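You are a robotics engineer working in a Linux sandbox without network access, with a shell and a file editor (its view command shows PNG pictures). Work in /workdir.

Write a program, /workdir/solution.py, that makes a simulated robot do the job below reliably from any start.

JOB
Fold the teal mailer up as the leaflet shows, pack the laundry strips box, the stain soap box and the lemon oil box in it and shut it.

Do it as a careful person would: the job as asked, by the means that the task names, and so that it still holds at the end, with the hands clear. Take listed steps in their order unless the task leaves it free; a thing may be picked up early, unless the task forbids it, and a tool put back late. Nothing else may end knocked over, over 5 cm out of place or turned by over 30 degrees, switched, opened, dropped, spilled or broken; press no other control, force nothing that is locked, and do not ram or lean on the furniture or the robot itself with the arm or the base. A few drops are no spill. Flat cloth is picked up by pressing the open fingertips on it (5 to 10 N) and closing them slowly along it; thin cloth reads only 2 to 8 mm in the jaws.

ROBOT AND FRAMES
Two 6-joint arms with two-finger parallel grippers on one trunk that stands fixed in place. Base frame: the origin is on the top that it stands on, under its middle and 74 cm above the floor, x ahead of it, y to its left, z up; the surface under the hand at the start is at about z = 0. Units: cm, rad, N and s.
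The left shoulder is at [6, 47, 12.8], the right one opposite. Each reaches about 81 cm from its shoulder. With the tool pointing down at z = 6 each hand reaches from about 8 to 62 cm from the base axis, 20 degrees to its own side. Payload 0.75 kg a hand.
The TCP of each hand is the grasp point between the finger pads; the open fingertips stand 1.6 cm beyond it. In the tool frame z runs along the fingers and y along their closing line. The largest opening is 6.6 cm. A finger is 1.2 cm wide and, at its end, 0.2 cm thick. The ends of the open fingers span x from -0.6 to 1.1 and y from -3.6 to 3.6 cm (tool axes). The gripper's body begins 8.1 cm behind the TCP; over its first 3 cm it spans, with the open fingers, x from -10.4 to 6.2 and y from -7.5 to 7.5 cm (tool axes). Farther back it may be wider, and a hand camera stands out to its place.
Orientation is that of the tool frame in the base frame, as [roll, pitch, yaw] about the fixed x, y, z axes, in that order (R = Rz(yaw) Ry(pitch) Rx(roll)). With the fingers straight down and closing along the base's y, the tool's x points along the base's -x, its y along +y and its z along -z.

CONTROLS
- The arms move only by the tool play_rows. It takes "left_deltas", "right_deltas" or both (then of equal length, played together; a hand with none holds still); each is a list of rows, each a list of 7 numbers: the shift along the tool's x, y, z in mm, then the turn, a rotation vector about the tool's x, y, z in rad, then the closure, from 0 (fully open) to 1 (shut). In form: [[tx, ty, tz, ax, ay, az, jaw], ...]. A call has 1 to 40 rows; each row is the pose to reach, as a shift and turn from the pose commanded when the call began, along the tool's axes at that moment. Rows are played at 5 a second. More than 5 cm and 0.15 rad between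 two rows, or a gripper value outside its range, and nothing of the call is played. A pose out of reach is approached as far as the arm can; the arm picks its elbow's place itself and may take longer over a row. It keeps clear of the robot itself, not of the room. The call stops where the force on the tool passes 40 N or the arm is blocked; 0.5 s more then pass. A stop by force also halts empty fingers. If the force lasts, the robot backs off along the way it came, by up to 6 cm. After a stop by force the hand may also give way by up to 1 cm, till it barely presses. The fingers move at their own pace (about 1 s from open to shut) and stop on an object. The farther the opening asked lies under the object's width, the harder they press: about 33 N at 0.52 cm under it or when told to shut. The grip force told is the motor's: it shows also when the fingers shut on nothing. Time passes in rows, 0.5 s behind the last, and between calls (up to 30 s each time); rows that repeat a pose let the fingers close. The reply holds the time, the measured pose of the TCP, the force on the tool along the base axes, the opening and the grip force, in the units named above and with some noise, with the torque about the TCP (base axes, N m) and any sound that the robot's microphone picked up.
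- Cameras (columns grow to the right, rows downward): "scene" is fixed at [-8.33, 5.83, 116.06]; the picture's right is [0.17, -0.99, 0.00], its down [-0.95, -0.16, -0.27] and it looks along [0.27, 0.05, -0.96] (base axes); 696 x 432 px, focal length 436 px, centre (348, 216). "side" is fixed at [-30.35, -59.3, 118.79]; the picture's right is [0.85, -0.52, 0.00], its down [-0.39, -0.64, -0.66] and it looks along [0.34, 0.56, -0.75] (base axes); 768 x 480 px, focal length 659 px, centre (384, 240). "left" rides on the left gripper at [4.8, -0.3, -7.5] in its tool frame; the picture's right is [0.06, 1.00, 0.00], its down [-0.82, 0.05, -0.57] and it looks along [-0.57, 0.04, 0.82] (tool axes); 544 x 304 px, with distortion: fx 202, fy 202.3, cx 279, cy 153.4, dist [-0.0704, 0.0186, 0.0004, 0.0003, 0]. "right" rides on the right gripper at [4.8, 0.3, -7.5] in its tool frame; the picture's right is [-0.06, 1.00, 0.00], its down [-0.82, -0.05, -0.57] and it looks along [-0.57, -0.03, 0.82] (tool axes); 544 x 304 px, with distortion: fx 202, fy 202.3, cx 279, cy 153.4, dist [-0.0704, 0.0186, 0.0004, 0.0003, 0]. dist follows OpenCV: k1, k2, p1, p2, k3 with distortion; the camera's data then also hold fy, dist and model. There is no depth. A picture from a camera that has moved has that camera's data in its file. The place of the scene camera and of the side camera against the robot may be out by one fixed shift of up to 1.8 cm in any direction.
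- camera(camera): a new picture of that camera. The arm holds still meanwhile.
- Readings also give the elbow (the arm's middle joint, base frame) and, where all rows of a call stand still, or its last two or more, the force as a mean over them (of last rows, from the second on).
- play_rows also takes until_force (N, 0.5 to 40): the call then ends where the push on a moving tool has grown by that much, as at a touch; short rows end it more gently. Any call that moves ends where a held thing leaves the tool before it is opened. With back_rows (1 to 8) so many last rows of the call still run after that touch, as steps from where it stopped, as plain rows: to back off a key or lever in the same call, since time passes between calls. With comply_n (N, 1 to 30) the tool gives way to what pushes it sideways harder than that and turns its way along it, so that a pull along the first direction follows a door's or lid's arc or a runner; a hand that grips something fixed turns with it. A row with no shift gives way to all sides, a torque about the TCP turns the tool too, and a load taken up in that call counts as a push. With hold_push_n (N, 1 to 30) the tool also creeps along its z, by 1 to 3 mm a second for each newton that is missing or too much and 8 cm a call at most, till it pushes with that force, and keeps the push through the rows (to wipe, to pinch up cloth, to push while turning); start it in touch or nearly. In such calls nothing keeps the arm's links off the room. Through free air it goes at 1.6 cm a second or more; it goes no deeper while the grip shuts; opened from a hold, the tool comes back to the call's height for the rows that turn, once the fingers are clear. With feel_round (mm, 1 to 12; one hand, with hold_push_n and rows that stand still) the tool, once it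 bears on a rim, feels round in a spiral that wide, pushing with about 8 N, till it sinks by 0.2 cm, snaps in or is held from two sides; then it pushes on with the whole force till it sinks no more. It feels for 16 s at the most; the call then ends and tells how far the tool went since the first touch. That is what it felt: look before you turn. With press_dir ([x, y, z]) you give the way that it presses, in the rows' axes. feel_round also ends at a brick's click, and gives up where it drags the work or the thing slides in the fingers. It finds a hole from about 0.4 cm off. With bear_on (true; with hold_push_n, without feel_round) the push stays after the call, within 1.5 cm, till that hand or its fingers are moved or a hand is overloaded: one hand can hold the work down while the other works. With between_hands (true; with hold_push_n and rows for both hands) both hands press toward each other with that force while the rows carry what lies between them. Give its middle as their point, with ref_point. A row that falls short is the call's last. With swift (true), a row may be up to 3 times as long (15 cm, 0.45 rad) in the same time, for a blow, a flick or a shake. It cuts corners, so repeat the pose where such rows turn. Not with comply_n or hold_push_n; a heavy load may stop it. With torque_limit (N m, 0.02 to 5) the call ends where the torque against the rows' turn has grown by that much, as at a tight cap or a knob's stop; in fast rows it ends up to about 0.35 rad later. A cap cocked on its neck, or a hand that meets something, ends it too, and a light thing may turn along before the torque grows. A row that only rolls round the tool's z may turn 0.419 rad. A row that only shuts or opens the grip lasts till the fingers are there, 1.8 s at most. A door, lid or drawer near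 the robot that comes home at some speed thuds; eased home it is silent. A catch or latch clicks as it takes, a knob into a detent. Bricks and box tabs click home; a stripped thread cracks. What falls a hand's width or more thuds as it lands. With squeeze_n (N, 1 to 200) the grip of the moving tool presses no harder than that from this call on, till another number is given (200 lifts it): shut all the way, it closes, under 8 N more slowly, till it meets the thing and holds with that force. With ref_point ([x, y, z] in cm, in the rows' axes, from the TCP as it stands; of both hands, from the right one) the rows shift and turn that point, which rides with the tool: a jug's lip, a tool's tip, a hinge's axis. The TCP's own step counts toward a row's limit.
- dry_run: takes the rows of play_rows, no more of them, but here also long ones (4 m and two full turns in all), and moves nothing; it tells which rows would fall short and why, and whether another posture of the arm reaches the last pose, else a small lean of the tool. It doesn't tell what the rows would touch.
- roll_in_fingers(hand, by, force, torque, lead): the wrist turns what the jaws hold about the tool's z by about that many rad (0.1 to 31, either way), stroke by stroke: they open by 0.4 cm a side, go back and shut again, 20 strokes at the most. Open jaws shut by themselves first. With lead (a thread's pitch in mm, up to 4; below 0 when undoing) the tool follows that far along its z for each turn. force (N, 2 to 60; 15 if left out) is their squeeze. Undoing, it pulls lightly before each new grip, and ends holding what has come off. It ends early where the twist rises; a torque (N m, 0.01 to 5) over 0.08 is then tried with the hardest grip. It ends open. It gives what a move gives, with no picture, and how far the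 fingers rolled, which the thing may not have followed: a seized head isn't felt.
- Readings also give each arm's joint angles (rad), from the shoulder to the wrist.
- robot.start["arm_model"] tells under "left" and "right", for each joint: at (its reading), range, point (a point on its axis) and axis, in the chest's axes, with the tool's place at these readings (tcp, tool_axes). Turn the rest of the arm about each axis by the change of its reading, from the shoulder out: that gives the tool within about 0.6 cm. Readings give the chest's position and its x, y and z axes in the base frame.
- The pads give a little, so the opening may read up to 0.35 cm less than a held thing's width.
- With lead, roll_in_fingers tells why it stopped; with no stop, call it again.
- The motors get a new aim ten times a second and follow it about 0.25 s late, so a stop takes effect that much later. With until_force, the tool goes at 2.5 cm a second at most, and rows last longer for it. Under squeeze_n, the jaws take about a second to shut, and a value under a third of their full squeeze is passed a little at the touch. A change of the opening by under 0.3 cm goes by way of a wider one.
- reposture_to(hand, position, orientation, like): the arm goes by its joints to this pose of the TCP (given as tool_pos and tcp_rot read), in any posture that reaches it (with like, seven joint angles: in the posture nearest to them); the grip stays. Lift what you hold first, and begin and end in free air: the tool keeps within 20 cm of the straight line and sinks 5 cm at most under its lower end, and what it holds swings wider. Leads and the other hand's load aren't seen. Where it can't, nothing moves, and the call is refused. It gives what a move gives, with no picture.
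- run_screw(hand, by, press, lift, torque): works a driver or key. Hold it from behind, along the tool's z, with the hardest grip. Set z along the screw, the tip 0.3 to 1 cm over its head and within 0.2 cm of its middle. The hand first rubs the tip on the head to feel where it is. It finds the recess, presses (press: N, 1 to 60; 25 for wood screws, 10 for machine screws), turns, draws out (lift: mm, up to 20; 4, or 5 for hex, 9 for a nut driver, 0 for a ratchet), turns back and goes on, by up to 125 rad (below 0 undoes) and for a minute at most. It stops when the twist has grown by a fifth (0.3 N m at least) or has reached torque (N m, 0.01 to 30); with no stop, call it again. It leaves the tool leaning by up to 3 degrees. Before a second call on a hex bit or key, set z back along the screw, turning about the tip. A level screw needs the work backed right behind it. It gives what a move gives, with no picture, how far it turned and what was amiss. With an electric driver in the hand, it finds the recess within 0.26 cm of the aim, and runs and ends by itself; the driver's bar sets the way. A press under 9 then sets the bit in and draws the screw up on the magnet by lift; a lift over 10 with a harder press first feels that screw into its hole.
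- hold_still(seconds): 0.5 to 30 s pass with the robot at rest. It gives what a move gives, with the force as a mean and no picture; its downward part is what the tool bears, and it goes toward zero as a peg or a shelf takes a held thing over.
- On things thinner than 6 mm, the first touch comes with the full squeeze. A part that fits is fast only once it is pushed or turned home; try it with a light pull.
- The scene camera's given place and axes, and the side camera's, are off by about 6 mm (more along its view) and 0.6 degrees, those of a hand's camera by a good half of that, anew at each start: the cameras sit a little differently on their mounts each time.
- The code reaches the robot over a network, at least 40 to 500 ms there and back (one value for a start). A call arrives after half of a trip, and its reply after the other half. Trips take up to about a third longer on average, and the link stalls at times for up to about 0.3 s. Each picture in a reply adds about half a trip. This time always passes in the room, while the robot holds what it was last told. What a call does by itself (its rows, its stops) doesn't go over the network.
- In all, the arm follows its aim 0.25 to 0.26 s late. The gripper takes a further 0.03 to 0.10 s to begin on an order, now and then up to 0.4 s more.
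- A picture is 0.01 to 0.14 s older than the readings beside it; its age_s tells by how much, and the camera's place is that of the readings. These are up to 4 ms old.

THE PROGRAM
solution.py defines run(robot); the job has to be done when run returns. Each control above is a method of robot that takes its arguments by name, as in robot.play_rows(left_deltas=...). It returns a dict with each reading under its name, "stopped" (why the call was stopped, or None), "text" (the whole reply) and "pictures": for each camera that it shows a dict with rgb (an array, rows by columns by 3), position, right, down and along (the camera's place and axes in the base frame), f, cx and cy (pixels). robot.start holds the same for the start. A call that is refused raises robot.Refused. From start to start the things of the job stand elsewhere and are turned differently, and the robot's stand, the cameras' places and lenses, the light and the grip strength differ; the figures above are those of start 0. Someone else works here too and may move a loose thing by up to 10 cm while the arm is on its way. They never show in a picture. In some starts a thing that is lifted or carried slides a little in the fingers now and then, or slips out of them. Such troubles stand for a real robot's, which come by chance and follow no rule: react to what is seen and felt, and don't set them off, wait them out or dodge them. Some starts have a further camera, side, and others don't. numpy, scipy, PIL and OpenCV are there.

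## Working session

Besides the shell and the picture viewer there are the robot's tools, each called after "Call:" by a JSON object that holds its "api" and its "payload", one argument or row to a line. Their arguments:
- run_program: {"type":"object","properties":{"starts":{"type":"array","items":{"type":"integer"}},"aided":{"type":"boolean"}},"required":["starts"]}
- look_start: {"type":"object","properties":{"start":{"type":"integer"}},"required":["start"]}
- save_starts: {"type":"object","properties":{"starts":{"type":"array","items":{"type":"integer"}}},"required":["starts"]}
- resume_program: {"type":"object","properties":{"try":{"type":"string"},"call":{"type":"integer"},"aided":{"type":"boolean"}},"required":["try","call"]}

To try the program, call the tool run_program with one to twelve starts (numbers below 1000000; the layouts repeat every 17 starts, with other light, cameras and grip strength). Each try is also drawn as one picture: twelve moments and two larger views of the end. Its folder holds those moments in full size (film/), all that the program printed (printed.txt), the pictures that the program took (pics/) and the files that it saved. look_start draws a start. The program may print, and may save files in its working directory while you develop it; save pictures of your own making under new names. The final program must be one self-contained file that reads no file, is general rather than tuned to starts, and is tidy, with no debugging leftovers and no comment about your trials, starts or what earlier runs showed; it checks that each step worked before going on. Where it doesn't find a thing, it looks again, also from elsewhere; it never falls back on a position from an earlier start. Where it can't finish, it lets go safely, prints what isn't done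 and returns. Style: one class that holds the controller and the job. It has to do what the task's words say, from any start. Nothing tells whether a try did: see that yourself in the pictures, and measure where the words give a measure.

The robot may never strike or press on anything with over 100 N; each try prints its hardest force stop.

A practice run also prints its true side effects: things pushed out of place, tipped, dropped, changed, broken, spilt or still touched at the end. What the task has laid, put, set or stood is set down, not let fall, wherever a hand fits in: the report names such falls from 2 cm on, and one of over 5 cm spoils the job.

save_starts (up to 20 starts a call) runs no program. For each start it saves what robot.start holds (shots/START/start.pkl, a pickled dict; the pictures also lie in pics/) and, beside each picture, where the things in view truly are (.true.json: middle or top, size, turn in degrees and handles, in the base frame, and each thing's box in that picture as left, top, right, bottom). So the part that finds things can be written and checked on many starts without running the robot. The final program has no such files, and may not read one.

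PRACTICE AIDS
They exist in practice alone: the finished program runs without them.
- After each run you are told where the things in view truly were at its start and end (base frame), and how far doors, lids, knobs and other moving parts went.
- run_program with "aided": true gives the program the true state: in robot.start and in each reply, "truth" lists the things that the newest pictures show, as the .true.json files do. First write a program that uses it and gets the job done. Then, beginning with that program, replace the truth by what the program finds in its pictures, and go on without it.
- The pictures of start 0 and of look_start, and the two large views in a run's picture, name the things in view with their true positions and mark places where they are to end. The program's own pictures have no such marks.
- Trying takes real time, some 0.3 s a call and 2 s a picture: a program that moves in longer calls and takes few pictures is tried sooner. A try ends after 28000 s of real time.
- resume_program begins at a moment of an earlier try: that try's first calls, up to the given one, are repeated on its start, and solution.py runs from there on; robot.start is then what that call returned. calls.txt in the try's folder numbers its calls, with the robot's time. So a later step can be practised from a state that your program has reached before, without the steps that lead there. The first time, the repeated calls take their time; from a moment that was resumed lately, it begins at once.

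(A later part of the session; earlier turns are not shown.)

```bash
cd /workdir; ls runs/068_start4 runs/068_start4/film | head -50; cat runs/068_start6/log.txt | tail -130
```

```text
runs/068_start4:
calls.txt
cp99.pkl
film
film.png
log.txt
pics
printed.txt
records.pkl
solution.py

runs/068_start4/film:
00_0s.png
01_31s.png
02_69s.png
03_100s.png
04_144s.png
05_190s.png
06_245s.png
07_278s.png
08_313s.png
09_336s.png
10_378s.png
11_405s.png
325  glance 40.9,2.4,-60 off 0.0,-0.3,-0 
328    hold r [ 7.   -6.26  4.25] [-0.34 -0.03 -0.94] w 0.19 F [-3. -4.  7.]
344 look 41.1,2.2,-61 off 0.2,-0.3,-0 B=38/37 eLB=83/81
344 == 7 fold in the left front ear  cpu 38
344   plan stay c1.0 left#0/2 m1.4 r1.4 right#0/6 m3.7 r1.1
351  glance 41.2,2.2,-61 off 0.1,-0.3,-0 
354    hold r [ 7.   -7.25  4.16] [-0.34  0.2  -0.92] w 0.2 F [4. 2. 2.]
370 look 41.1,2.3,-61 off 0.1,-0.3,-0 eLF=92/86
370 == 8 fold the right side wall  cpu 40
370   plan stay c0.5 right#0/1 m0.7 r0.5 left#0/4 m0.9 r0.9
377  glance 41.2,2.1,-61 off -0.0,-0.1,-0 
380    hold l [-10.1    3.62   4.78] [-0.   0.6 -0.8] w 0.17 F [-1.  1.  6.]
383  glance 41.2,2.2,-60 off -0.1,-0.1,-0 B=82/80 eLB=82/90
392   heard click, click
408 look 40.8,2.5,-60 off 0.1,-0.3,-0 B=87/87 Ro=89/90 Rt=79/80 Ri=23/100 eRF=89/90 eRB=90/90 eLB=85/81
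408 == 9 fold the left side wall  cpu 45
408   plan [ 41.   -2.5 -90. ] c0.9 left#0/1 m0.9 r0.9 right#5/6 m2.3 r1.4
413  glance 41.0,2.5,-59 off -0.1,-0.3,-1 
416    hold r [ 9.95 -1.3   4.2 ] [ 0.    0.42 -0.91] w 0.88 F [-2. -2. -0.]
426 look 42.7,-2.6,-89 off -2.1,-0.2,-1 B=96/87 Lid=-5/2 eLB=87/81
426    slid [ 40.85   2.49 -59.61] -> [ 42.69  -2.6  -89.49]
426   plan stay c0.8 left#0/1 m0.8 r0.8 right#0/6 m1.3 r1.0
433  glance 40.8,-2.6,-90 off -0.2,-0.2,0 
436    hold r [ 9.95 -1.3   4.2 ] [ 0.    0.42 -0.91] w 0.84 F [ 0. -0.  9.]
439  glance 40.7,-2.6,-90 off -0.1,-0.2,0 
450   heard click, click
465 look 41.0,-2.4,-88 off -0.6,-0.1,-1 B=94/86 Lid=-8/2 Lo=89/90 Lt=77/80 Li=44/99 eLB=90/90
465 == 10 pack the laundry strips box  cpu 51
468   plan stay c0.7 right#0/4 m1.4 r0.7
471   box laundry strips right [ 25.32 -28.12  -1.5    2.5 ] 0.80 off [ -0.02  -0.28 180.5    0.  ]
474   STOP play_rows stopped in row 1 (right hand): the force on the tool passed its limit at 40 N (the readings are from after the []
474 Starting the step afresh: stopped in row 1 (right hand): the force on the tool passed its limit at 40 N (the readings are from after the stop); the commanded pose is now the measured one
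484 look 40.5,-2.3,-89 off -0.1,-0.2,-0 Lid=-6/2
487   plan [ 43.5   0.  -75. ] c1.0 right#0/4 m1.4 r1.1
492  glance 40.5,-2.3,-89 off -0.1,-0.2,-0 Lid=-5/2 Tk=6/0
495    hold r [ 9.95 -2.    4.2 ] [ 0.    0.17 -0.98] w 0.84 F [-1.  1.  6.]
504 look 43.3,-0.2,-75 off -0.1,-0.1,-0 
504    slid [ 40.54  -2.33 -88.71] -> [ 43.31  -0.15 -74.82]
504   plan stay c1.0 right#0/4 m1.4 r1.1
506   box laundry strips right [ 25.44 -25.2   -1.     2.5 ] 0.81 off [ -0.04  -0.3  180.     0.  ]
514  glance 43.4,-0.1,-74 off -0.2,-0.2,-1 
521  glance 43.4,-0.1,-74 off -0.2,-0.2,-1 
522   box laundry strips right [45.21 -4.87 17.    1.9 ] 0.88 off [ 0.09 -0.23  0.   -0.  ]
527 look 43.3,-0.1,-74 off -0.1,-0.2,-1 
527 == 11 pack the stain soap box  cpu 55
530   plan stay c1.0 right#1/4 m1.1 r1.1
533   box stain soap right [ -9.28 -21.36  90.     1.7 ] 0.34 off [34.88  2.06 89.    0.9 ]
538   REFUSED reposture_to it found no way there; nothing moved
540   REFUSED reposture_to it found no way there; nothing moved
542   REFUSED reposture_to it found no way there; nothing moved
543   REFUSED reposture_to it found no way there; nothing moved
544   REFUSED reposture_to it found no way there; nothing moved
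546   REFUSED reposture_to it found no way there; nothing moved
548   REFUSED reposture_to it found no way there; nothing moved
550   REFUSED reposture_to it found no way there; nothing moved
552   REFUSED reposture_to it found no way there; nothing moved
554   REFUSED reposture_to it found no way there; nothing moved
556   REFUSED reposture_to it found no way there; nothing moved
558   REFUSED reposture_to it found no way there; nothing moved
558 Starting the step afresh: it found no way there; nothing moved
559   tight transit right -0.9
564 look 43.3,-0.1,-75 off -0.1,-0.2,-0 
567   plan stay c1.0 right#1/4 m1.1 r1.1
572   box stain soap right [ -9.4  -21.84  90.     2.6 ] 0.35 off [35.    2.54 89.    0.  ]
576   REFUSED reposture_to it found no way there; nothing moved
577   REFUSED reposture_to it found no way there; nothing moved
578   REFUSED reposture_to it found no way there; nothing moved
579   REFUSED reposture_to it found no way there; nothing moved
580   REFUSED reposture_to it found no way there; nothing moved
582   REFUSED reposture_to it found no way there; nothing moved
584   REFUSED reposture_to it found no way there; nothing moved
585   REFUSED reposture_to it found no way there; nothing moved
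586   REFUSED reposture_to it found no way there; nothing moved
587   REFUSED reposture_to it found no way there; nothing moved
588   REFUSED reposture_to it found no way there; nothing moved
590   REFUSED reposture_to it found no way there; nothing moved
590 Starting the step afresh: it found no way there; nothing moved
597 look 43.3,-0.1,-75 off -0.1,-0.2,-0 
600   plan stay c1.0 right#1/4 m1.1 r1.1
603   box stain soap right [ -9.28 -21.36  90.     1.7 ] 0.33 off [34.88  2.06 89.    0.9 ]
607   REFUSED reposture_to it found no way there; nothing moved
608   REFUSED reposture_to it found no way there; nothing moved
609   REFUSED reposture_to it found no way there; nothing moved
612   REFUSED reposture_to it found no way there; nothing moved
613   REFUSED reposture_to it found no way there; nothing moved
614   REFUSED reposture_to it found no way there; nothing moved
616   REFUSED reposture_to it found no way there; nothing moved
617   REFUSED reposture_to it found no way there; nothing moved
619   REFUSED reposture_to it found no way there; nothing moved
621   REFUSED reposture_to it found no way there; nothing moved
622   REFUSED reposture_to it found no way there; nothing moved
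624   REFUSED reposture_to it found no way there; nothing moved
624 Starting the step afresh: it found no way there; nothing moved
625   tight transit right -0.7
631 look 43.3,-0.1,-75 off -0.1,-0.2,-0 
634   plan stay c1.0 right#1/4 m1.1 r1.1
639   box stain soap right [ -9.4  -21.96  90.     2.6 ] 0.35 off [35.    2.66 89.    0.  ]
643   REFUSED reposture_to it found no way there; nothing moved
644   REFUSED reposture_to it found no way there; nothing moved
645   REFUSED reposture_to it found no way there; nothing moved
648   REFUSED reposture_to it found no way there; nothing moved
650   REFUSED reposture_to it found no way there; nothing moved
652   REFUSED reposture_to it found no way there; nothing moved
655   REFUSED reposture_to it found no way there; nothing moved
657   REFUSED reposture_to it found no way there; nothing moved
658   REFUSED reposture_to it found no way there; nothing moved
660   REFUSED reposture_to it found no way there; nothing moved
662   REFUSED reposture_to it found no way there; nothing moved
664   REFUSED reposture_to it found no way there; nothing moved
664 Starting the step afresh: it found no way there; nothing moved
665   tight transit right -0.7
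671 look 43.3,-0.1,-74 off -0.1,-0.2,-1 
674   plan stay c1.0 right#1/4 m1.1 r1.1
678   box stain soap right [ -9.4  -21.84  90.     2.6 ] 0.35 off [35.    2.54 89.    0.  ]
683   REFUSED reposture_to it found no way there; nothing moved
685   REFUSED reposture_to it found no way there; nothing moved
687   REFUSED reposture_to it found no way there; nothing moved
689   REFUSED reposture_to it found no way there; nothing moved
690   REFUSED reposture_to it found no way there; nothing moved
692   REFUSED reposture_to it found no way there; nothing moved
694   REFUSED reposture_to it found no way there; nothing moved
695   REFUSED reposture_to it found no way there; nothing moved
696   REFUSED reposture_to it found no way there; nothing moved
698   REFUSED reposture_to it found no way there; nothing moved
700   REFUSED reposture_to it found no way there; nothing moved
702   REFUSED reposture_to it found no way there; nothing moved
702 Starting the step afresh: it found no way there; nothing moved
710 look 43.3,-0.1,-75 off -0.1,-0.2,-0 
710 Stopped, since it did not take in 5 tries. Not done: pack the stain soap box; pack the lemon oil box; fold the tuck flap; fold the right wing; fold the left wing; shut the lid
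710 cpu 63
```

View /workdir/runs/068_start4/film.png

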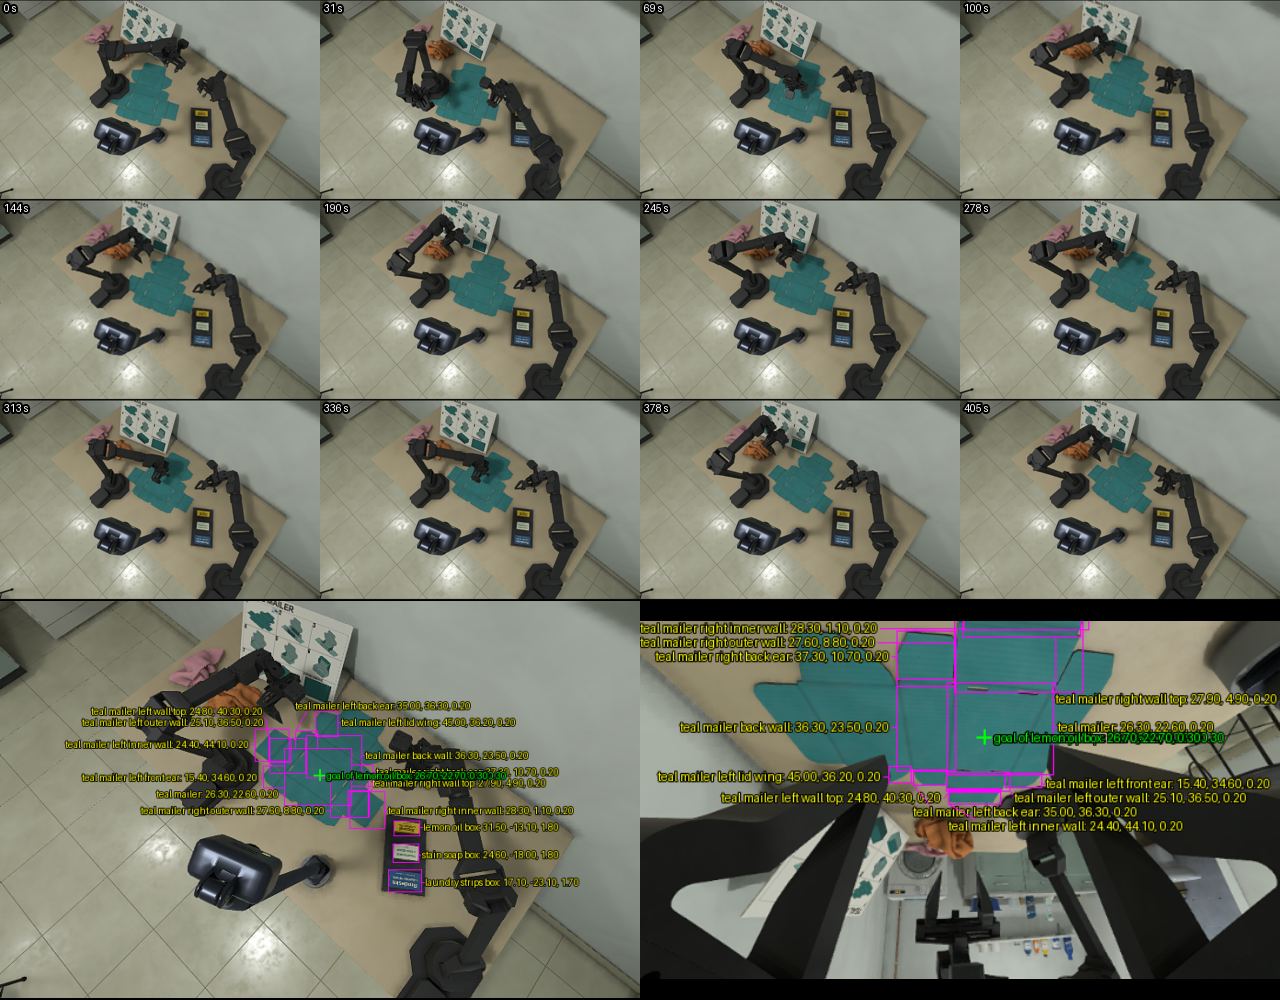

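View /workdir/runs/068_start6/film.png

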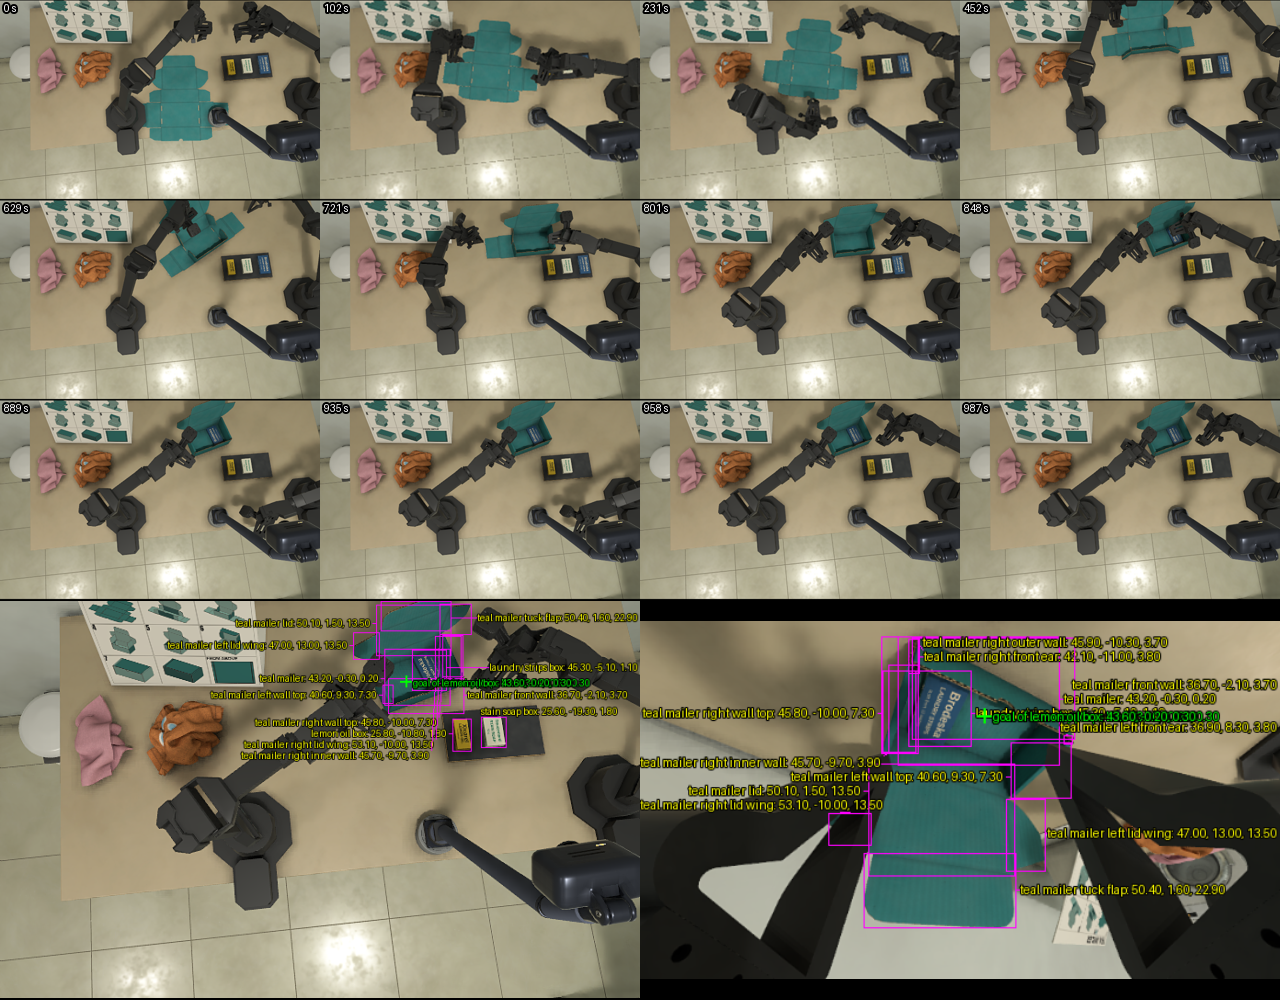

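```bash
cd /workdir; cat tmp/calls.py; python tmp/calls.py 068_start4 l 27 36; python tmp/calls.py 068_start4 l 70 78;  python tmp/calls.py 068_start4 l 179 186; echo; python tmp/calls.py 068_start3 l 24 32; sed -n 70,80p runs/068_start4/calls.txt | cut -c1-200
```

```text
import sys; sys.path.insert(0,'/workdir/dev')
from debug import *
import glob
d=glob.glob(f'/workdir/runs/{sys.argv[1]}*')[0]; C=pickle.load(open(d+'/records.pkl','rb'))[2]; a,z=int(sys.argv[3]),int(sys.argv[4])
for c in C:
    if a<=c['n']<=z:
        for h in HANDS:
            if h[0] not in sys.argv[2]: continue
            r=c['reading']; q=np.degrees(np.delete(r[h+'_joint angles'],2))*JOINT_SIGN[h]+c['errors'][ERRORS_OF[h]][:6]; P,R=forward(h,q)[:2]; A,Ra=forward(h,c['aim'][h])[:2]; M=turn(UP,c['place'][2])
            print(c['n'],c['control'][:4],h[0],np.round((P-c['place']*(1,1,0))@M,2),'e',np.round((P-A)@M,2),'r',np.round(Rotation.from_matrix(R@Ra.T).as_rotvec(degrees=True)@M,1),'F',np.round(vec(*r[h+'_force'])@M),'w',r[h+'_grip_width'],'g',r[h+'_gripper_force'],np.round(q) if len(sys.argv)>5 else '',(r.get('stopped') or '')[:40])
28 play l [0.05 2.02 1.33] e [0.05 0.02 0.03] r [-0.2 -0.   0. ] F [ 1. -0.  2.] w 6.61 g 0.1  
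29 play l [0.07 2.   0.24] e [ 0.07 -0.    0.09] r [-0.2 -0.  -0.1] F [ 0. -0.  7.] w 6.61 g 0.1  
30 play l [-0.04  2.02  0.24] e [-0.04  0.02 -0.06] r [-0.2  0.3 -0.1] F [ 2. -1. -1.] w 6.61 g 0.1  
31 play l [-0.08  2.03  0.2 ] e [-0.08  0.03 -0.04] r [-0.2  0.3 -0.1] F [-1. -0.  8.] w 6.53 g 0.0  
32 play l [ 9.07 14.58  0.14] e [ 0.14 -0.83 -0.1 ] r [-0.6 -0.  -0.3] F [-4. -6.  9.] w 6.52 g 0.1  
33 play l [-0.82  2.62  8.69] e [-0.   -0.04 -0.05] r [-0.2 -0.1  0.4] F [ 0.  0. -2.] w 6.62 g 0.1  
34 repo l [-18.01  -2.3   24.53] e [-0.06 -0.02 -0.03] r [ 0.  -0.2 -0. ] F [ 1. -1. -2.] w 6.62 g 0.1  
35 repo l [-18.    -2.26  24.6 ] e [-0.05  0.02  0.03] r [ 0.1 -0.2 -0.1] F [-0.  0. -2.] w 6.62 g 0.0  
36 repo l [-17.96  -2.25  24.61] e [-0.01  0.03  0.05] r [ 0.2 -0.3 -0.1] F [ 1.  0. -1.] w 6.62 g 0.1  
71 play l [-0.    2.02  1.3 ] e [-0.    0.02  0.  ] r [ 0.  -0.2 -0.3] F [1. 0. 2.] w 6.58 g 0.1  
72 play l [0.15 2.06 0.21] e [0.15 0.06 0.06] r [ 0.  -0.3 -0.3] F [-1. -0.  7.] w 6.58 g 0.0  
73 play l [0.   2.02 0.16] e [ 0.    0.02 -0.14] r [-0.  -0.  -0.3] F [ 2. -0. -1.] w 6.58 g 0.1  
74 play l [0.   2.04 0.16] e [0.   0.04 0.  ] r [ 0.4  0.1 -0.4] F [-1.  0. 16.] w 6.58 g 0.0  
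75 play l [-0.59  5.56  0.13] e [-0.14 -0.03 -0.03] r [-0.  -0.  -0.4] F [ 1. -0.  1.] w 6.58 g 0.0  
76 play l [-0.05  2.08  8.68] e [-0.05  0.08  0.02] r [-0.  -0.  -0.3] F [ 0. -1. -3.] w 6.58 g 0.1  
77 repo l [-13.71  -0.67  19.12] e [ 0.03 -0.04 -0.09] r [-0.1 -0.1 -0. ] F [0. 3. 1.] w 6.58 g 0.0  
78 repo l [-13.72  -0.7   19.07] e [ 0.03 -0.07 -0.14] r [-0.2 -0.2  0.1] F [0. 3. 1.] w 6.58 g 0.0  
180 play l [-0.01  2.    1.35] e [-0.01  0.    0.05] r [ 0.1 -0.2 -0.1] F [ 1. -0.  1.] w 6.59 g 0.0  
181 play l [0.05 2.02 0.14] e [ 0.05  0.02 -0.01] r [ 0.1 -0.2 -0.1] F [ 0. -1.  7.] w 6.59 g 0.0  
182 play l [0.01 2.01 0.14] e [ 0.01  0.01 -0.16] r [ 0.1 -0.1 -0.1] F [4. 2. 2.] w 6.56 g 0.1  
183 play l [-0.03  2.    0.14] e [-0.03 -0.   -0.  ] r [ 0.1  0.  -0.1] F [-1.  0. 17.] w 6.61 g 0.1  
184 play l [-0.65  3.2   0.12] e [ 0.17 -0.87 -0.02] r [-0.2  0.3 -1.7] F [-6. -7. 14.] w 6.61 g 0.0  
185 play l [-0.66  2.93  8.57] e [-0.04  0.08 -0.07] r [-0.3  0.  -0.4] F [-0. -0. -3.] w 6.61 g 0.0  
186 repo l [-9.6   0.63 21.74] e [ 0.04 -0.   -0.01] r [ 0.1  0.  -0.1] F [ 0.  1. -3.] w 6.61 g 0.0  

25 play l [0.04 2.12 1.42] e [0.04 0.12 0.12] r [ 0.3 -0.3 -0.1] F [ 1. -0.  2.] w 6.61 g 0.0  
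26 play l [0.1  2.09 0.3 ] e [0.1  0.09 0.15] r [ 0.4 -0.4 -0.1] F [0. 0. 8.] w 6.61 g 0.0  
27 play l [-0.01  2.06  0.3 ] e [-0.01  0.06  0.  ] r [ 0.4 -0.1 -0.2] F [ 3. -1. -2.] w 6.61 g 0.1  
28 play l [-0.16  2.08  0.26] e [-0.16  0.08 -0.04] r [ 0.5  0.2 -0.3] F [2. 1. 2.] w 6.61 g 0.1  
29 play l [ 1.53 24.25  0.43] e [ 0.43 -0.6   0.12] r [-0.1 -0.  -1.3] F [-1. -6. 11.] w 6.57 g 0.0  
30 play l [-0.79  2.82  8.77] e [-0.06  0.07 -0.04] r [-0.1  0.2 -0.1] F [ 0.  0. -3.] w 6.63 g 0.0  
31 repo l [-13.63  -0.97  19.22] e [0.01 0.04 0.01] r [-0.1  0.1 -0.3] F [-0.  0. -3.] w 6.63 g 0.0  
32 repo l [-13.65  -0.95  19.3 ] e [-0.01  0.06  0.1 ] r [-0.  -0.  -0.1] F [ 1.  0. -2.] w 6.63 g 0.1  
70 106.6 s camera
71 109.0 s play_rows
72 110.7 s play_rows
73 111.7 s play_rows
74 112.8 s play_rows
75 117.6 s play_rows
76 119.3 s play_rows
77 121.2 s reposture_to
78 122.5 s reposture_to
79 122.8 s camera
80 123.2 s camera
```

```bash
cd /workdir; for s in 1 5 6 7; do echo "--- $s"; grep -E "slid|hold . \[ ?-?[06]\. +(2|15)\." runs/068_start$s/log.txt | head -14; done; grep -h -B12 slid runs/068_start7/log.txt | grep plan | head; cat tmp/v.py
```

```text
--- 1
37    hold r [0.  2.  0.3] [ 0.  0. -1.] w 6.61 F [0. 2. 2.]
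47    slid [ 10.01 -22.41  87.79] -> [-18.76 -13.42  84.02]
56    hold r [0.  2.  0.3] [ 0.  0. -1.] w 6.6 F [ 1. -1. 15.]
63    slid [-18.76 -13.42  84.02] -> [-22.17 -12.76  91.14]
184    slid [-22.76 -12.73  90.22] -> [-20.93 -17.17  76.09]
201    slid [-20.93 -17.17  76.09] -> [-20.16 -17.54  76.37]
253    slid [-19.99 -17.66  76.42] -> [-18.84 -10.21  90.21]
322    slid [-19.54 -10.01  89.7 ] -> [-24.21  -9.85 120.08]
366    slid [-24.28  -9.77 119.87] -> [-28.96   4.94 105.3 ]
409    slid [-29.24   5.06 104.05] -> [-29.31   2.28  89.96]
455    slid [-29.46   2.2   89.82] -> [-29.19  -7.34  89.4 ]
515    slid [-29.12  -7.29  92.22] -> [-28.76   7.37  90.06]
661    slid [-28.98   7.43  91.7 ] -> [-24.54   2.4   73.46]
681    slid [-24.54   2.4   73.46] -> [-24.12   2.11  75.02]
--- 5
30    hold l [ 0.  15.   0.3] [ 0.  0. -1.] w 6.6 F [ 1. -1.  4.]
37    slid [  9.62  27.98 -89.19] -> [  22.85   19.21 -102.33]
160    slid [  22.58   19.22 -102.19] -> [ 30.9   17.36 -89.91]
256    slid [ 31.81  17.06 -90.82] -> [ 43.73   0.04 -74.39]
325    slid [ 43.93   0.03 -75.63] -> [ 41.01  -0.   -60.37]
381    slid [ 40.17   0.4  -61.5 ] -> [ 43.11  -0.02 -89.6 ]
468    slid [ 43.05   0.06 -89.3 ] -> [ 43.4   -0.15 -74.84]
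544    slid [ 43.46  -0.14 -74.59] -> [ 45.83   7.24 -89.94]
591    slid [ 46.05   6.77 -90.35] -> [  43.41    7.61 -105.74]
669    slid [  43.74    7.66 -106.91] -> [ 43.41   4.85 -74.95]
715    slid [ 43.87   4.94 -75.35] -> [ 43.3    4.78 -44.93]
--- 6
31    hold l [0.  2.  0.3] [ 0.  0. -1.] w 6.6 F [-1. -2.  4.]
38    slid [  3.59  18.75 -95.34] -> [ 19.93  20.6  -98.3 ]
47    hold l [0.  2.  0.3] [ 0.  0. -1.] w 6.61 F [ 2. -1.  9.]
54    slid [ 19.93  20.6  -98.3 ] -> [  24.59   21.6  -101.3 ]
203    slid [  25.16   21.6  -102.17] -> [ 32.91  10.01 -51.31]
248    slid [ 32.99  10.14 -52.03] -> [ 43.39   9.94 -89.69]
292    slid [ 43.56  10.03 -88.97] -> [ 40.79   2.56 -59.7 ]
426    slid [ 40.85   2.49 -59.61] -> [ 42.69  -2.6  -89.49]
504    slid [ 40.54  -2.33 -88.71] -> [ 43.31  -0.15 -74.82]
--- 7
33    hold l [0.  2.  0.3] [ 0.  0. -1.] w 6.6 F [-0. -1.  0.]
40    slid [   5.08   18.36 -103.97] -> [  20.6    16.88 -103.83]
151    slid [  20.54   16.64 -103.15] -> [ 23.48  12.46 -90.29]
221    slid [ 24.23  12.24 -91.37] -> [ 28.46  12.4  -75.13]
265    slid [ 28.68  12.2  -75.49] -> [ 38.28  -7.39 -74.57]
334    slid [ 38.41  -7.54 -74.96] -> [ 36.1   -7.56 -60.5 ]
391    slid [ 35.49  -7.45 -61.89] -> [ 38.39 -10.05 -90.08]
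559    slid [ 38.21  -9.95 -89.35] -> [  38.54   -9.85 -104.8 ]
607    slid [  38.76  -10.04 -104.76] -> [ 33.48  -7.7  -89.91]
656    slid [ 33.95  -7.84 -90.86] -> [  33.61   -7.01 -119.64]
24   plan [  23.5   17.5 -105. ] c1.0 left#5/8 m1.9 r1.3
101   plan stay c0.7 left#18/24 m2.4 r1.1 right#50/120 m1.4 r1.4
133   plan [ 23.5  12.5 -90. ] c1.0 left#4/8 m2.9 r1.0 right#28/120 m1.4 r1.4
177   plan stay c1.0 right#0/2 m1.9 r1.0 left#0/6 m3.7 r1.0
203   plan [ 28.5  12.5 -75. ] c1.0 right#0/2 m1.4 r1.1 left#0/6 m3.7 r1.3
221   plan stay c1.0 right#0/2 m1.4 r1.1 left#0/6 m3.7 r1.3
247   plan [ 38.5  -7.5 -75. ] c1.0 left#0/2 m1.8 r1.0 right#0/6 m3.7 r1.6
291   plan stay c1.0 left#0/2 m1.4 r1.4 right#0/6 m3.7 r1.6
317   plan [ 36.   -7.5 -60. ] c0.9 right#0/1 m0.9 r0.9 left#0/4 m1.0 r1.0
334   plan stay c0.9 right#0/1 m0.9 r0.9 left#0/4 m1.0 r1.0
import sys; sys.path.insert(0,'/workdir/dev')
from replay import *
b=open_run(sys.argv[1]); rows=[]
for n in map(int,sys.argv[2:]):
    rec=[r for r in b.recs if r['ns'][-1]==n][0]; restore(b,rec['after']); ims=[]
    for k in rec['ns'][-3:]:
        v=view(b,k)
        if v['camera']=='scene':
            im=draw(b,v,2); c=np.int32(b.pixels(v,placed(vec(0,5,0)[None],b.place))[0]*2); x=int(np.clip(c[0]-220,0,im.shape[1]-440)); y=int(np.clip(c[1]-190,0,im.shape[0]-380)); im=im[y:y+380,x:x+440]
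        else: im=draw(b,v,1.25)
        ims.append(im)
    rows.append(np.hstack(ims))
cv2.imwrite('/workdir/tmp/a.png',np.vstack(rows))
```

```bash
cd /workdir; sed -n '/== 13/,$p' runs/068_start1/log.txt | cut -c1-220; echo; sed -n '/== 13/,$p' runs/068_start5/log.txt | cut -c1-220; echo; sed -n '/== 15/,$p' runs/068_start7/log.txt | cut -c1-220
```

```text
640 == 13 fold the tuck flap  cpu 74
640   plan [-24.    2.5  75. ] c1.0 right#2/4 m1.1 r1.0 left#5/12 m2.3 r1.0
645  glance -28.9,7.4,92 off 0.8,0.5,-2 Lid=-7/1
648    hold l [ 9.95 -2.    4.2 ] [ 0.    0.17 -0.98] w 0.85 F [-0. -2.  6.]
661 look -24.5,2.4,73 off 0.8,0.7,-0 Lid=-5/2
661    slid [-28.98   7.43  91.7 ] -> [-24.54   2.4   73.46]
661   plan [-24.    2.5  75. ] c1.0 right#2/4 m1.1 r1.0 left#5/12 m2.3 r1.0
667  glance -24.6,2.4,73 off 0.9,0.7,0 
670    hold r [-9.95 -1.3   4.2 ] [ 0.    0.42 -0.91] w 0.86 F [ 2. -3.  0.]
681 look -24.1,2.1,75 off 0.9,0.7,-0 
681    slid [-24.54   2.4   73.46] -> [-24.12   2.11  75.02]
681   plan stay c0.8 right#2/4 m1.1 r1.0 left#0/12 m2.0 r0.8
692  glance -23.9,2.4,76 off 0.7,0.4,-1 
695    hold l [ 9.95 -1.3   4.2 ] [ 0.    0.42 -0.91] w 0.84 F [ 1. -1. 14.]
718 look -24.1,2.6,74 off 1.0,0.6,0 Lid=-4/2 Tk=58/54 Rt=82/89 Ri=97/90
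718   plan stay c0.8 right#2/4 m1.0 r1.0 left#0/12 m0.9 r0.8
726  glance -23.8,2.8,75 off 0.7,0.4,-1 Rt=82/89 Ri=97/90
729    hold l [ 9.95 -1.3   4.2 ] [ 0.    0.42 -0.91] w 0.83 F [ 2. -0. 16.]
751 look -24.1,3.0,73 off 0.8,0.6,0 Rt=82/91 Ri=97/89
751 == 14 fold the right wing  cpu 81
751   plan [-19.  -5.  90.] c1.0 left#0/1 m1.1 r1.0 right#1/6 m1.5 r1.4
757  glance -24.2,2.9,72 off 0.9,0.7,1 Rt=82/91 Ri=97 wR=-6/0
760    hold r [-9.95 -1.3   4.2 ] [ 0.    0.42 -0.91] w 0.86 F [ 2. -4.  1.]
770 look -19.0,-5.0,89 off 1.1,0.5,-0 B=92/85 Lid=-5/2 Rt=82/91
770    slid [-24.14   2.95  72.86] -> [-19.05  -4.96  89.49]
770   plan stay c1.0 left#0/1 m1.2 r1.0 right#0/6 m2.2 r1.5
778  glance -18.6,-4.9,89 off 0.7,0.4,-0 Rt=82/91
781    hold r [-9.95 -1.3   4.2 ] [ 0.    0.42 -0.91] w 0.83 F [ 1. -0. 13.]
796 look -15.4,-5.6,69 off 0.7,0.6,0 B=92/91 Rt=82/90 wR=9/11
796   plan [-19.  -5.  75.] c1.0 left#0/1 m1.2 r1.0 right#1/6 m1.5 r1.5
803  glance -15.5,-5.7,70 off 0.8,0.7,-1 Rt=82/90
806    hold r [-9.95 -1.3   4.2 ] [ 0.    0.42 -0.91] w 0.86 F [ 0. -1.  5.]
815 look -18.9,-5.1,74 off 0.6,0.6,-0 Rt=82/90 Ri=97/89
815    slid [-15.35  -5.63  68.71] -> [-18.9   -5.07  74.13]
815   plan stay c1.0 left#0/1 m1.1 r1.0 right#0/6 m2.0 r2.0
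824  glance -18.8,-5.0,74 off 0.5,0.5,-0 Rt=82/90
827    hold r [-9.95 -1.3   4.2 ] [ 0.    0.42 -0.91] w 0.86 F [ 2. -2. 16.]
843 look -19.2,-5.3,75 off 0.7,0.6,-1 Rt=82/90 Ri=97/89 wR=94/94
843 == 15 fold the left wing  cpu 88
843   plan [-19.   5.  90.] c1.0 right#0/1 m1.2 r1.1 left#1/6 m1.4 r1.4
848  glance -19.2,-5.4,75 off 0.7,0.7,-1 
851    hold r [-9.95 -2.    4.2 ] [ 0.    0.17 -0.98] w 0.85 F [ 0. -0.  5.]
863 look -18.9,3.0,87 off 0.7,0.6,-1 Rt=82/90 Ri=97/89
863    slid [-19.17  -5.34  74.86] -> [-18.93   3.    86.92]
863   plan stay c0.7 right#0/1 m1.2 r1.0 left#3/6 m0.7 r0.7
872  glance -18.8,3.3,87 off 0.6,0.3,-1 Rt=82/90 Ri=97/89
875    hold l [ 9.95 -1.3   4.2 ] [ 0.    0.42 -0.91] w 0.84 F [-0. -1. 13.]
894 look -19.3,3.0,88 off 0.9,0.6,-1 Rt=82/89 Ri=97/90 wL=101/97
894 == 16 shut the lid  cpu 92
894   plan [-31.5   2.5  45. ] c0.8 left#0/8 m2.6 r0.8
901  glance -19.3,3.1,88 off 0.9,0.5,-1 Rt=82/89 Ri=97/90
904    hold r [-9.95 -1.3   4.2 ] [ 0.    0.42 -0.91] w 0.85 F [ 0. -2.  3.]
914 look -31.6,2.7,44 off 0.8,0.6,-0 Tk=50/47 Rt=82/89 Ri=97/90
914    slid [-19.29   3.01  87.54] -> [-31.56   2.73  44.38]
914   plan stay c0.7 left#0/8 m2.7 r0.7
922  glance -31.4,2.8,44 off 0.6,0.5,-0 Rt=82/89 Ri=97/90
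933 look -32.8,3.7,44 off 0.8,0.6,-0 Lid=52/53 Tk=39/39 Rt=82/89 Ri=97/90
933   plan stay c1.0 left#0/8 m2.8 r1.0
938  glance -32.7,3.8,44 off 0.7,0.5,-0 Rt=82/89 Ri=97/90
950 look -35.0,5.7,46 off 0.8,0.6,-1 Lid=75/55 Tk=88/30 Rt=82/89 Ri=97/90
950   plan [-34.  10.  60.] c1.0 left#0/8 m1.9 r1.2
955  glance -36.5,6.8,53 off 0.7,0.6,-2 Lid=68/67 Tk=87/36 Rt=82/89 Ri=97/90
955 Starting the step afresh: the mailer has moved
961 look -36.7,6.7,53 off 0.9,0.7,-2 Lid=76/55 Tk=82/36 Rt=82/89 Ri=97/90
961   plan stay c0.9 left#1/8 m2.2 r0.9
967  glance -36.5,6.9,52 off 0.7,0.5,-1 Lid=84/55 Tk=87/36 Rt=82/89 Ri=97/90
978 look -42.4,9.8,55 off 0.9,0.8,-1 Rt=82/89 Ri=97/91
978 Stopped, since it did not take in 4 tries. Not done: shut the lid
978 cpu 107

526 == 13 fold the tuck flap  cpu 60
526   plan [ 46.    7.5 -90. ] c1.0 left#2/4 m1.1 r1.0 right#0/12 m1.9 r1.9
531  glance 43.6,-0.0,-75 off -0.1,0.0,-0 
534    hold r [ 9.95 -1.3   4.2 ] [ 0.    0.42 -0.91] w 0.84 F [-2. -2.  1.]
544 look 45.8,7.2,-90 off -0.0,0.2,-0 
544    slid [ 43.46  -0.14 -74.59] -> [ 45.83   7.24 -89.94]
544   plan stay c1.0 left#2/4 m1.1 r1.0 right#0/12 m1.9 r1.9
552  glance 45.8,7.3,-90 off -0.0,0.1,0 
555    hold r [ 9.95 -1.3   4.2 ] [ 0.    0.42 -0.91] w 0.83 F [-4. -6.  8.]
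574 look 46.1,6.8,-90 off -0.1,0.1,-1 Tk=60/60
574 == 14 fold the right wing  cpu 64
574   plan [  43.5    7.5 -105. ] c1.0 right#0/1 m1.1 r1.1 left#0/6 m1.9 r1.9
579  glance 46.1,6.8,-90 off -0.1,0.1,-1 
582    hold r [9.95 0.5  4.2 ] [ 0.    0.71 -0.71] w 0.85 F [-2. -5.  1.]
591 look 43.4,7.6,-106 off -0.1,-0.0,-0 
591    slid [ 46.05   6.77 -90.35] -> [  43.41    7.61 -105.74]
591   plan stay c1.0 right#0/1 m1.1 r1.1 left#0/6 m1.9 r1.9
600  glance 43.4,7.5,-105 off -0.1,0.1,-1 
603    hold l [-9.95 -1.3   4.2 ] [ 0.    0.42 -0.91] w 0.84 F [-4.  3. 11.]
620 look 43.3,7.7,-108 off -0.0,0.0,0 B=93/91 wR=11/13
620   plan stay c1.0 right#0/1 m1.1 r1.1 left#0/6 m1.9 r1.9
630  glance 43.3,7.7,-107 off 0.0,0.0,-1 
633    hold l [-9.95 -1.3   4.2 ] [ 0.    0.42 -0.91] w 0.82 F [-4.  2. 10.]
651 look 43.7,7.7,-107 off -0.1,0.0,-0 wR=96/96
651 == 15 fold the left wing  cpu 69
651   plan [ 43.5   5.  -75. ] c1.0 left#0/1 m1.1 r1.1 right#1/6 m1.4 r1.4
656  glance 43.7,7.6,-107 off -0.1,0.1,-0 
659    hold r [9.95 0.5  4.2 ] [ 0.    0.71 -0.71] w 0.84 F [-1.  1.  2.]
669 look 43.4,4.8,-75 off -0.0,-0.0,-0 
669    slid [  43.74    7.66 -106.91] -> [ 43.41   4.85 -74.95]
669   plan stay c1.0 left#0/1 m1.1 r1.1 right#1/6 m1.4 r1.4
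677  glance 43.5,4.9,-75 off -0.1,-0.1,0 
680    hold r [9.95 0.5  4.2 ] [ 0.    0.71 -0.71] w 0.82 F [-5. -4. 12.]
697 look 43.9,4.9,-75 off -0.1,0.1,0 Tk=53/51 wL=97/96
697 == 16 shut the lid  cpu 72
697   plan [ 43.5   5.  -45. ] c1.0 left#6/8 m2.7 r1.9
702  glance 43.9,5.0,-75 off -0.1,-0.0,0 
705    hold l [-9.95  0.5   4.2 ] [ 0.    0.71 -0.71] w 0.84 F [-1.  2.  2.]
715 look 43.3,4.8,-45 off -0.0,-0.1,-0 
715    slid [ 43.87   4.94 -75.35] -> [ 43.3    4.78 -44.93]
715   plan stay c1.0 left#6/8 m2.7 r1.9
721  glance 43.3,4.8,-45 off -0.0,-0.1,0 
732 look 44.2,5.8,-47 off -0.0,0.0,-0 Lid=52/53 Tk=42/41
732   plan stay c1.0 left#6/8 m2.8 r2.3
737  glance 44.3,5.8,-47 off -0.1,0.0,-0 
748 look 46.2,7.4,-47 off -0.1,0.0,0 Lid=73/55 Tk=91/34
748   plan stay c1.0 left#6/8 m2.1 r2.1
753  glance 46.1,7.4,-47 off 0.0,-0.0,0 Lid=71/55 Tk=87/34
764 look 51.6,10.8,-47 off 0.0,-0.0,-1 Tk=41/41
764   plan stay c1.0 left#6/8 m2.9 r2.2
769  glance 51.6,10.7,-47 off -0.0,0.1,-1 
780 look 53.5,12.2,-48 off 0.0,0.0,0 Lid=89/55 Tk=89/32
780 The mailer is folded, packed and shut.
780 cpu 84

589 == 15 fold the left wing  cpu 62
589   plan [ 33.5  -7.5 -90. ] c1.0 left#0/1 m1.2 r1.2 right#1/6 m1.2 r1.0
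594  glance 38.7,-10.2,-105 off -0.6,-0.3,-0 
597    hold r [9.95 0.5  4.2 ] [ 0.    0.71 -0.71] w 0.82 F [-2.  1.  3.]
607 look 33.5,-7.7,-90 off -0.5,-0.3,-1 
607    slid [  38.76  -10.04 -104.76] -> [ 33.48  -7.7  -89.91]
607   plan stay c1.0 left#0/1 m1.2 r1.2 right#1/6 m1.3 r1.0
617  glance 33.5,-7.7,-91 off -0.5,-0.3,-0 
620    hold r [9.95 0.5  4.2 ] [ 0.    0.71 -0.71] w 0.84 F [-2. -3. 11.]
638 look 33.9,-7.8,-91 off -0.6,-0.2,-0 wL=94/94
638 == 16 shut the lid  cpu 65
638   plan [  33.5   -7.5 -120. ] c1.0 right#0/8 m2.9 r1.7
643  glance 34.0,-7.6,-91 off -0.7,-0.4,-0 
646    hold l [-9.95  0.5   4.2 ] [ 0.    0.71 -0.71] w 0.82 F [-1.  4. -0.]
656 look 33.6,-7.0,-120 off -0.7,-0.4,-0 
656    slid [ 33.95  -7.84 -90.86] -> [  33.61   -7.01 -119.64]
656   plan stay c1.0 right#0/8 m2.9 r1.7
662  glance 33.4,-7.2,-120 off -0.5,-0.2,-0 
673 look 33.7,-7.2,-120 off -0.7,-0.5,-0 Lid=91/92 Tk=86/88
673 The mailer is folded, packed and shut.
673 cpu 70
```

```bash
cd /workdir; cat tmp/tr.py; python tmp/tr.py 068_start5 721 748; python tmp/calls.py 068_start5 l 721 730; echo; python tmp/tr.py 068_start1 922 934;  python tmp/calls.py 068_start1 l 922 930; echo; python tmp/tr.py 068_start7 662 674; python tmp/calls.py 068_start7 r 662 670; python tmp/v.py 068_start5 721 732 748
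```

```text
import sys; sys.path.insert(0,'/workdir/dev')
from debug import *
import glob
d=glob.glob(f'/workdir/runs/{sys.argv[1]}*')[0]; C=pickle.load(open(d+'/records.pkl','rb'))[2]; a,z=int(sys.argv[2]),int(sys.argv[3]); last={}
for c in C:
    if a<=c['n']<=z:
        T={t['name']:t for t in c['reading'].get('truth') or []}; out=[]
        for k,l in LONG.items():
            t=T.get('teal mailer '+l)
            if t and abs(t['now']-last.get(k,0))>1: out.append(f"{SH[k]}={t['now']:.0f}"); last[k]=t['now']
        m=T.get('teal mailer'); print(c['n'],m and (m['centre'],m['yaw'],m['tilt']),*out)
722 ([43.5, 5.1, 0.2], -45.0, 0) F=87 Lid=62 Tk=95 Rt=82 Ri=97 eRF=90 wR=96 Lt=78 Li=101 eLF=90 wL=96
723 ([44.4, 5.8, 0.2], -46.0, 0) Lid=88 Tk=19
724 ([44.4, 5.8, 0.2], -46.0, 0) Tk=17
725 ([44.3, 5.8, 0.2], -47.0, 0) Lid=70 Tk=39
726 ([44.3, 5.8, 0.2], -47.0, 0)
727 ([44.2, 5.8, 0.2], -47.0, 0) Lid=53 Tk=41 Lo=90
728 ([44.2, 5.8, 0.2], -47.0, 0) eLB=90
729 ([44.2, 5.8, 0.2], -47.0, 0)
733 ([44.2, 5.8, 0.2], -47.0, 0)
734 ([44.2, 5.8, 0.2], -47.0, 0) B=90
738 ([46.1, 7.7, 0.2], -47.0, 0) Lid=81 Tk=54
739 ([46.3, 7.4, 0.2], -47.0, 0) Lid=88 Tk=13 wL=95
740 ([46.3, 7.4, 0.2], -47.0, 0)
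741 ([46.1, 7.4, 0.2], -47.0, 0) Lid=70 Tk=34
742 ([46.1, 7.4, 0.2], -47.0, 0) Lid=68
743 ([46.1, 7.4, 0.2], -47.0, 0) Lid=55
744 ([46.1, 7.4, 0.2], -47.0, 0)
745 ([46.1, 7.4, 0.2], -47.0, 0)
722 play l [ 0.37 -4.34 11.7 ] e [0.37 2.1  5.6 ] r [26.5 -2.2 -0.2] F [-9.  0. 15.] w 3.84 g 5.2  
723 play l [ 0.44 -6.18  7.58] e [0.44 0.26 1.48] r [ 0.3 -1.8 -0.1] F [-4. -1. 16.] w 6.59 g 0.0  
724 play l [ 0.44 -6.2   7.59] e [0.44 0.24 1.49] r [ 0.5 -1.8 -0.4] F [-3.  0. 26.] w 6.59 g 0.0  
725 play l [ 0.04 -6.23 11.18] e [0.04 0.21 0.08] r [-0.1 -0.   0.2] F [ 1. -1. -2.] w 6.59 g 0.1  
726 repo l [ 0.1  -6.3  11.36] e [ 0.06 -0.07  0.18] r [-0.1 -0.1 -0.2] F [ 1. -1. -1.] w 6.59 g 0.0  
727 play l [-2.63 -7.68 19.28] e [ 0.07 -0.18  0.19] r [-0.2 -0.5 -0.2] F [ 1.  0. -2.] w 6.59 g 0.1  
728 repo l [-14.95  -9.01  18.17] e [ 0.04 -0.03 -0.11] r [ 0.  -0.  -0.2] F [ 4. -2.  0.] w 6.59 g 0.1  
729 repo l [-14.95  -8.97  18.18] e [ 0.05  0.01 -0.09] r [ 0.1 -0.1 -0.1] F [ 3. -2.  1.] w 6.59 g 0.1  

923 ([-31.2, 3.5, 0.2], 43.0, 0) F=85 B=90 Lid=50 Tk=94 Rt=89 Ri=90 eRF=90 wR=94 Lt=82 eLF=90 wL=97
924 ([-32.2, 4.3, 0.2], 44.0, 0) Lid=88 Tk=16 Ro=90
925 ([-32.2, 4.3, 0.2], 44.0, 0)
926 ([-32.0, 4.3, 0.2], 44.0, 0) Lid=69 Tk=36
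927 ([-32.0, 4.3, 0.2], 44.0, 0)
928 ([-32.0, 4.3, 0.2], 44.0, 0) Lid=53 Tk=39
929 ([-32.0, 4.3, 0.2], 44.0, 0) eRB=90
930 ([-32.0, 4.3, 0.2], 44.0, 0)
934 ([-32.0, 4.3, 0.2], 44.0, 0)
923 play l [-0.14 -2.98 13.79] e [-0.14  3.42  7.6 ] r [3.1 0.6 0.3] F [ 6. -1.  1.] w 3.84 g 2.5  
924 play l [-0.34 -6.15  7.52] e [-0.34  0.25  1.34] r [ 0.2  1.4 -0.1] F [ 2. -0. 14.] w 6.61 g 0.1  
925 play l [-0.36 -6.07  7.55] e [-0.36  0.32  1.36] r [ 0.3  1.6 -0.2] F [ 2. -1. 28.] w 6.61 g 0.0  
926 play l [-0.08 -6.06 11.27] e [-0.08  0.34  0.08] r [-0.   0.1 -0.1] F [-1.  0. -2.] w 6.61 g 0.0  
927 repo l [-0.11 -6.14 11.56] e [-0.03 -0.08  0.29] r [-0.2  0.1  0.2] F [-1. -1. -2.] w 6.61 g 0.0  
928 play l [ 2.59 -7.4  19.32] e [-0.08 -0.12  0.13] r [-0.3  0.1 -0. ] F [-2.  0. -2.] w 6.61 g 0.0  
929 repo l [14.26 -2.92 20.73] e [-0.08 -0.01 -0.07] r [ 0.2 -0.   0. ] F [-5. -2.  1.] w 6.61 g 0.0  
930 repo l [14.36 -2.92 20.62] e [ 0.02 -0.02 -0.19] r [ 0.2 -0.2  0. ] F [-4.  0.  1.] w 6.61 g 0.0  

663 ([32.9, -7.5, 0.2], -120.0, 0) F=89 Lid=66 Tk=112 Ro=90 Rt=81 Ri=99 eRF=90 wR=94 Lt=81 eLF=90 wL=94
664 ([33.1, -7.6, 0.2], -120.0, 0) Lid=92 Tk=88 Li=98
665 ([33.1, -7.6, 0.2], -120.0, 0)
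666 ([33.0, -7.7, 0.2], -120.0, 0)
667 ([33.0, -7.7, 0.2], -120.0, 0)
668 ([33.0, -7.7, 0.2], -120.0, 0) eRB=90
669 ([33.0, -7.7, 0.2], -120.0, 0)
670 ([33.0, -7.7, 0.2], -120.0, 0) Lo=90
663 play r [-0.1  -3.96 10.28] e [-0.1   2.19  3.58] r [26.8  0.4  0.6] F [-1. -0.  4.] w 3.8 g 2.4  
664 play r [-0.19 -5.81  6.92] e [-0.19  0.34  0.22] r [-0.   0.4 -0.2] F [1. 1. 8.] w 6.6 g 0.3  
665 play r [-0.14 -5.82  6.86] e [-0.14  0.32  0.16] r [0.6 0.3 0.4] F [ 2. -0. 20.] w 6.6 g 0.5  
666 play r [-0.19 -6.21 11.71] e [-0.19 -0.06  0.01] r [-0.1  0.  -0.2] F [-0.  0. -3.] w 6.6 g 0.1  
667 repo r [-0.2  -6.2  11.79] e [-0.01  0.01  0.08] r [ 0.  -0.1 -0. ] F [ 4.  1. -2.] w 6.6 g 0.1  
668 play r [ 2.55 -7.1  19.69] e [0.   0.02 0.02] r [-0.1 -0.   0. ] F [-0.  1. -2.] w 6.6 g 0.0  
669 repo r [ 2.58 -7.09 19.81] e [0.03 0.03 0.13] r [-0.1  0.   0. ] F [-1.  0. -2.] w 6.6 g 0.0  
670 repo r [16.15 -9.64 26.33] e [-0.03  0.02 -0.13] r [0.2 0.  0. ] F [-3. -2.  1.] w 6.6 g 0.0  
```

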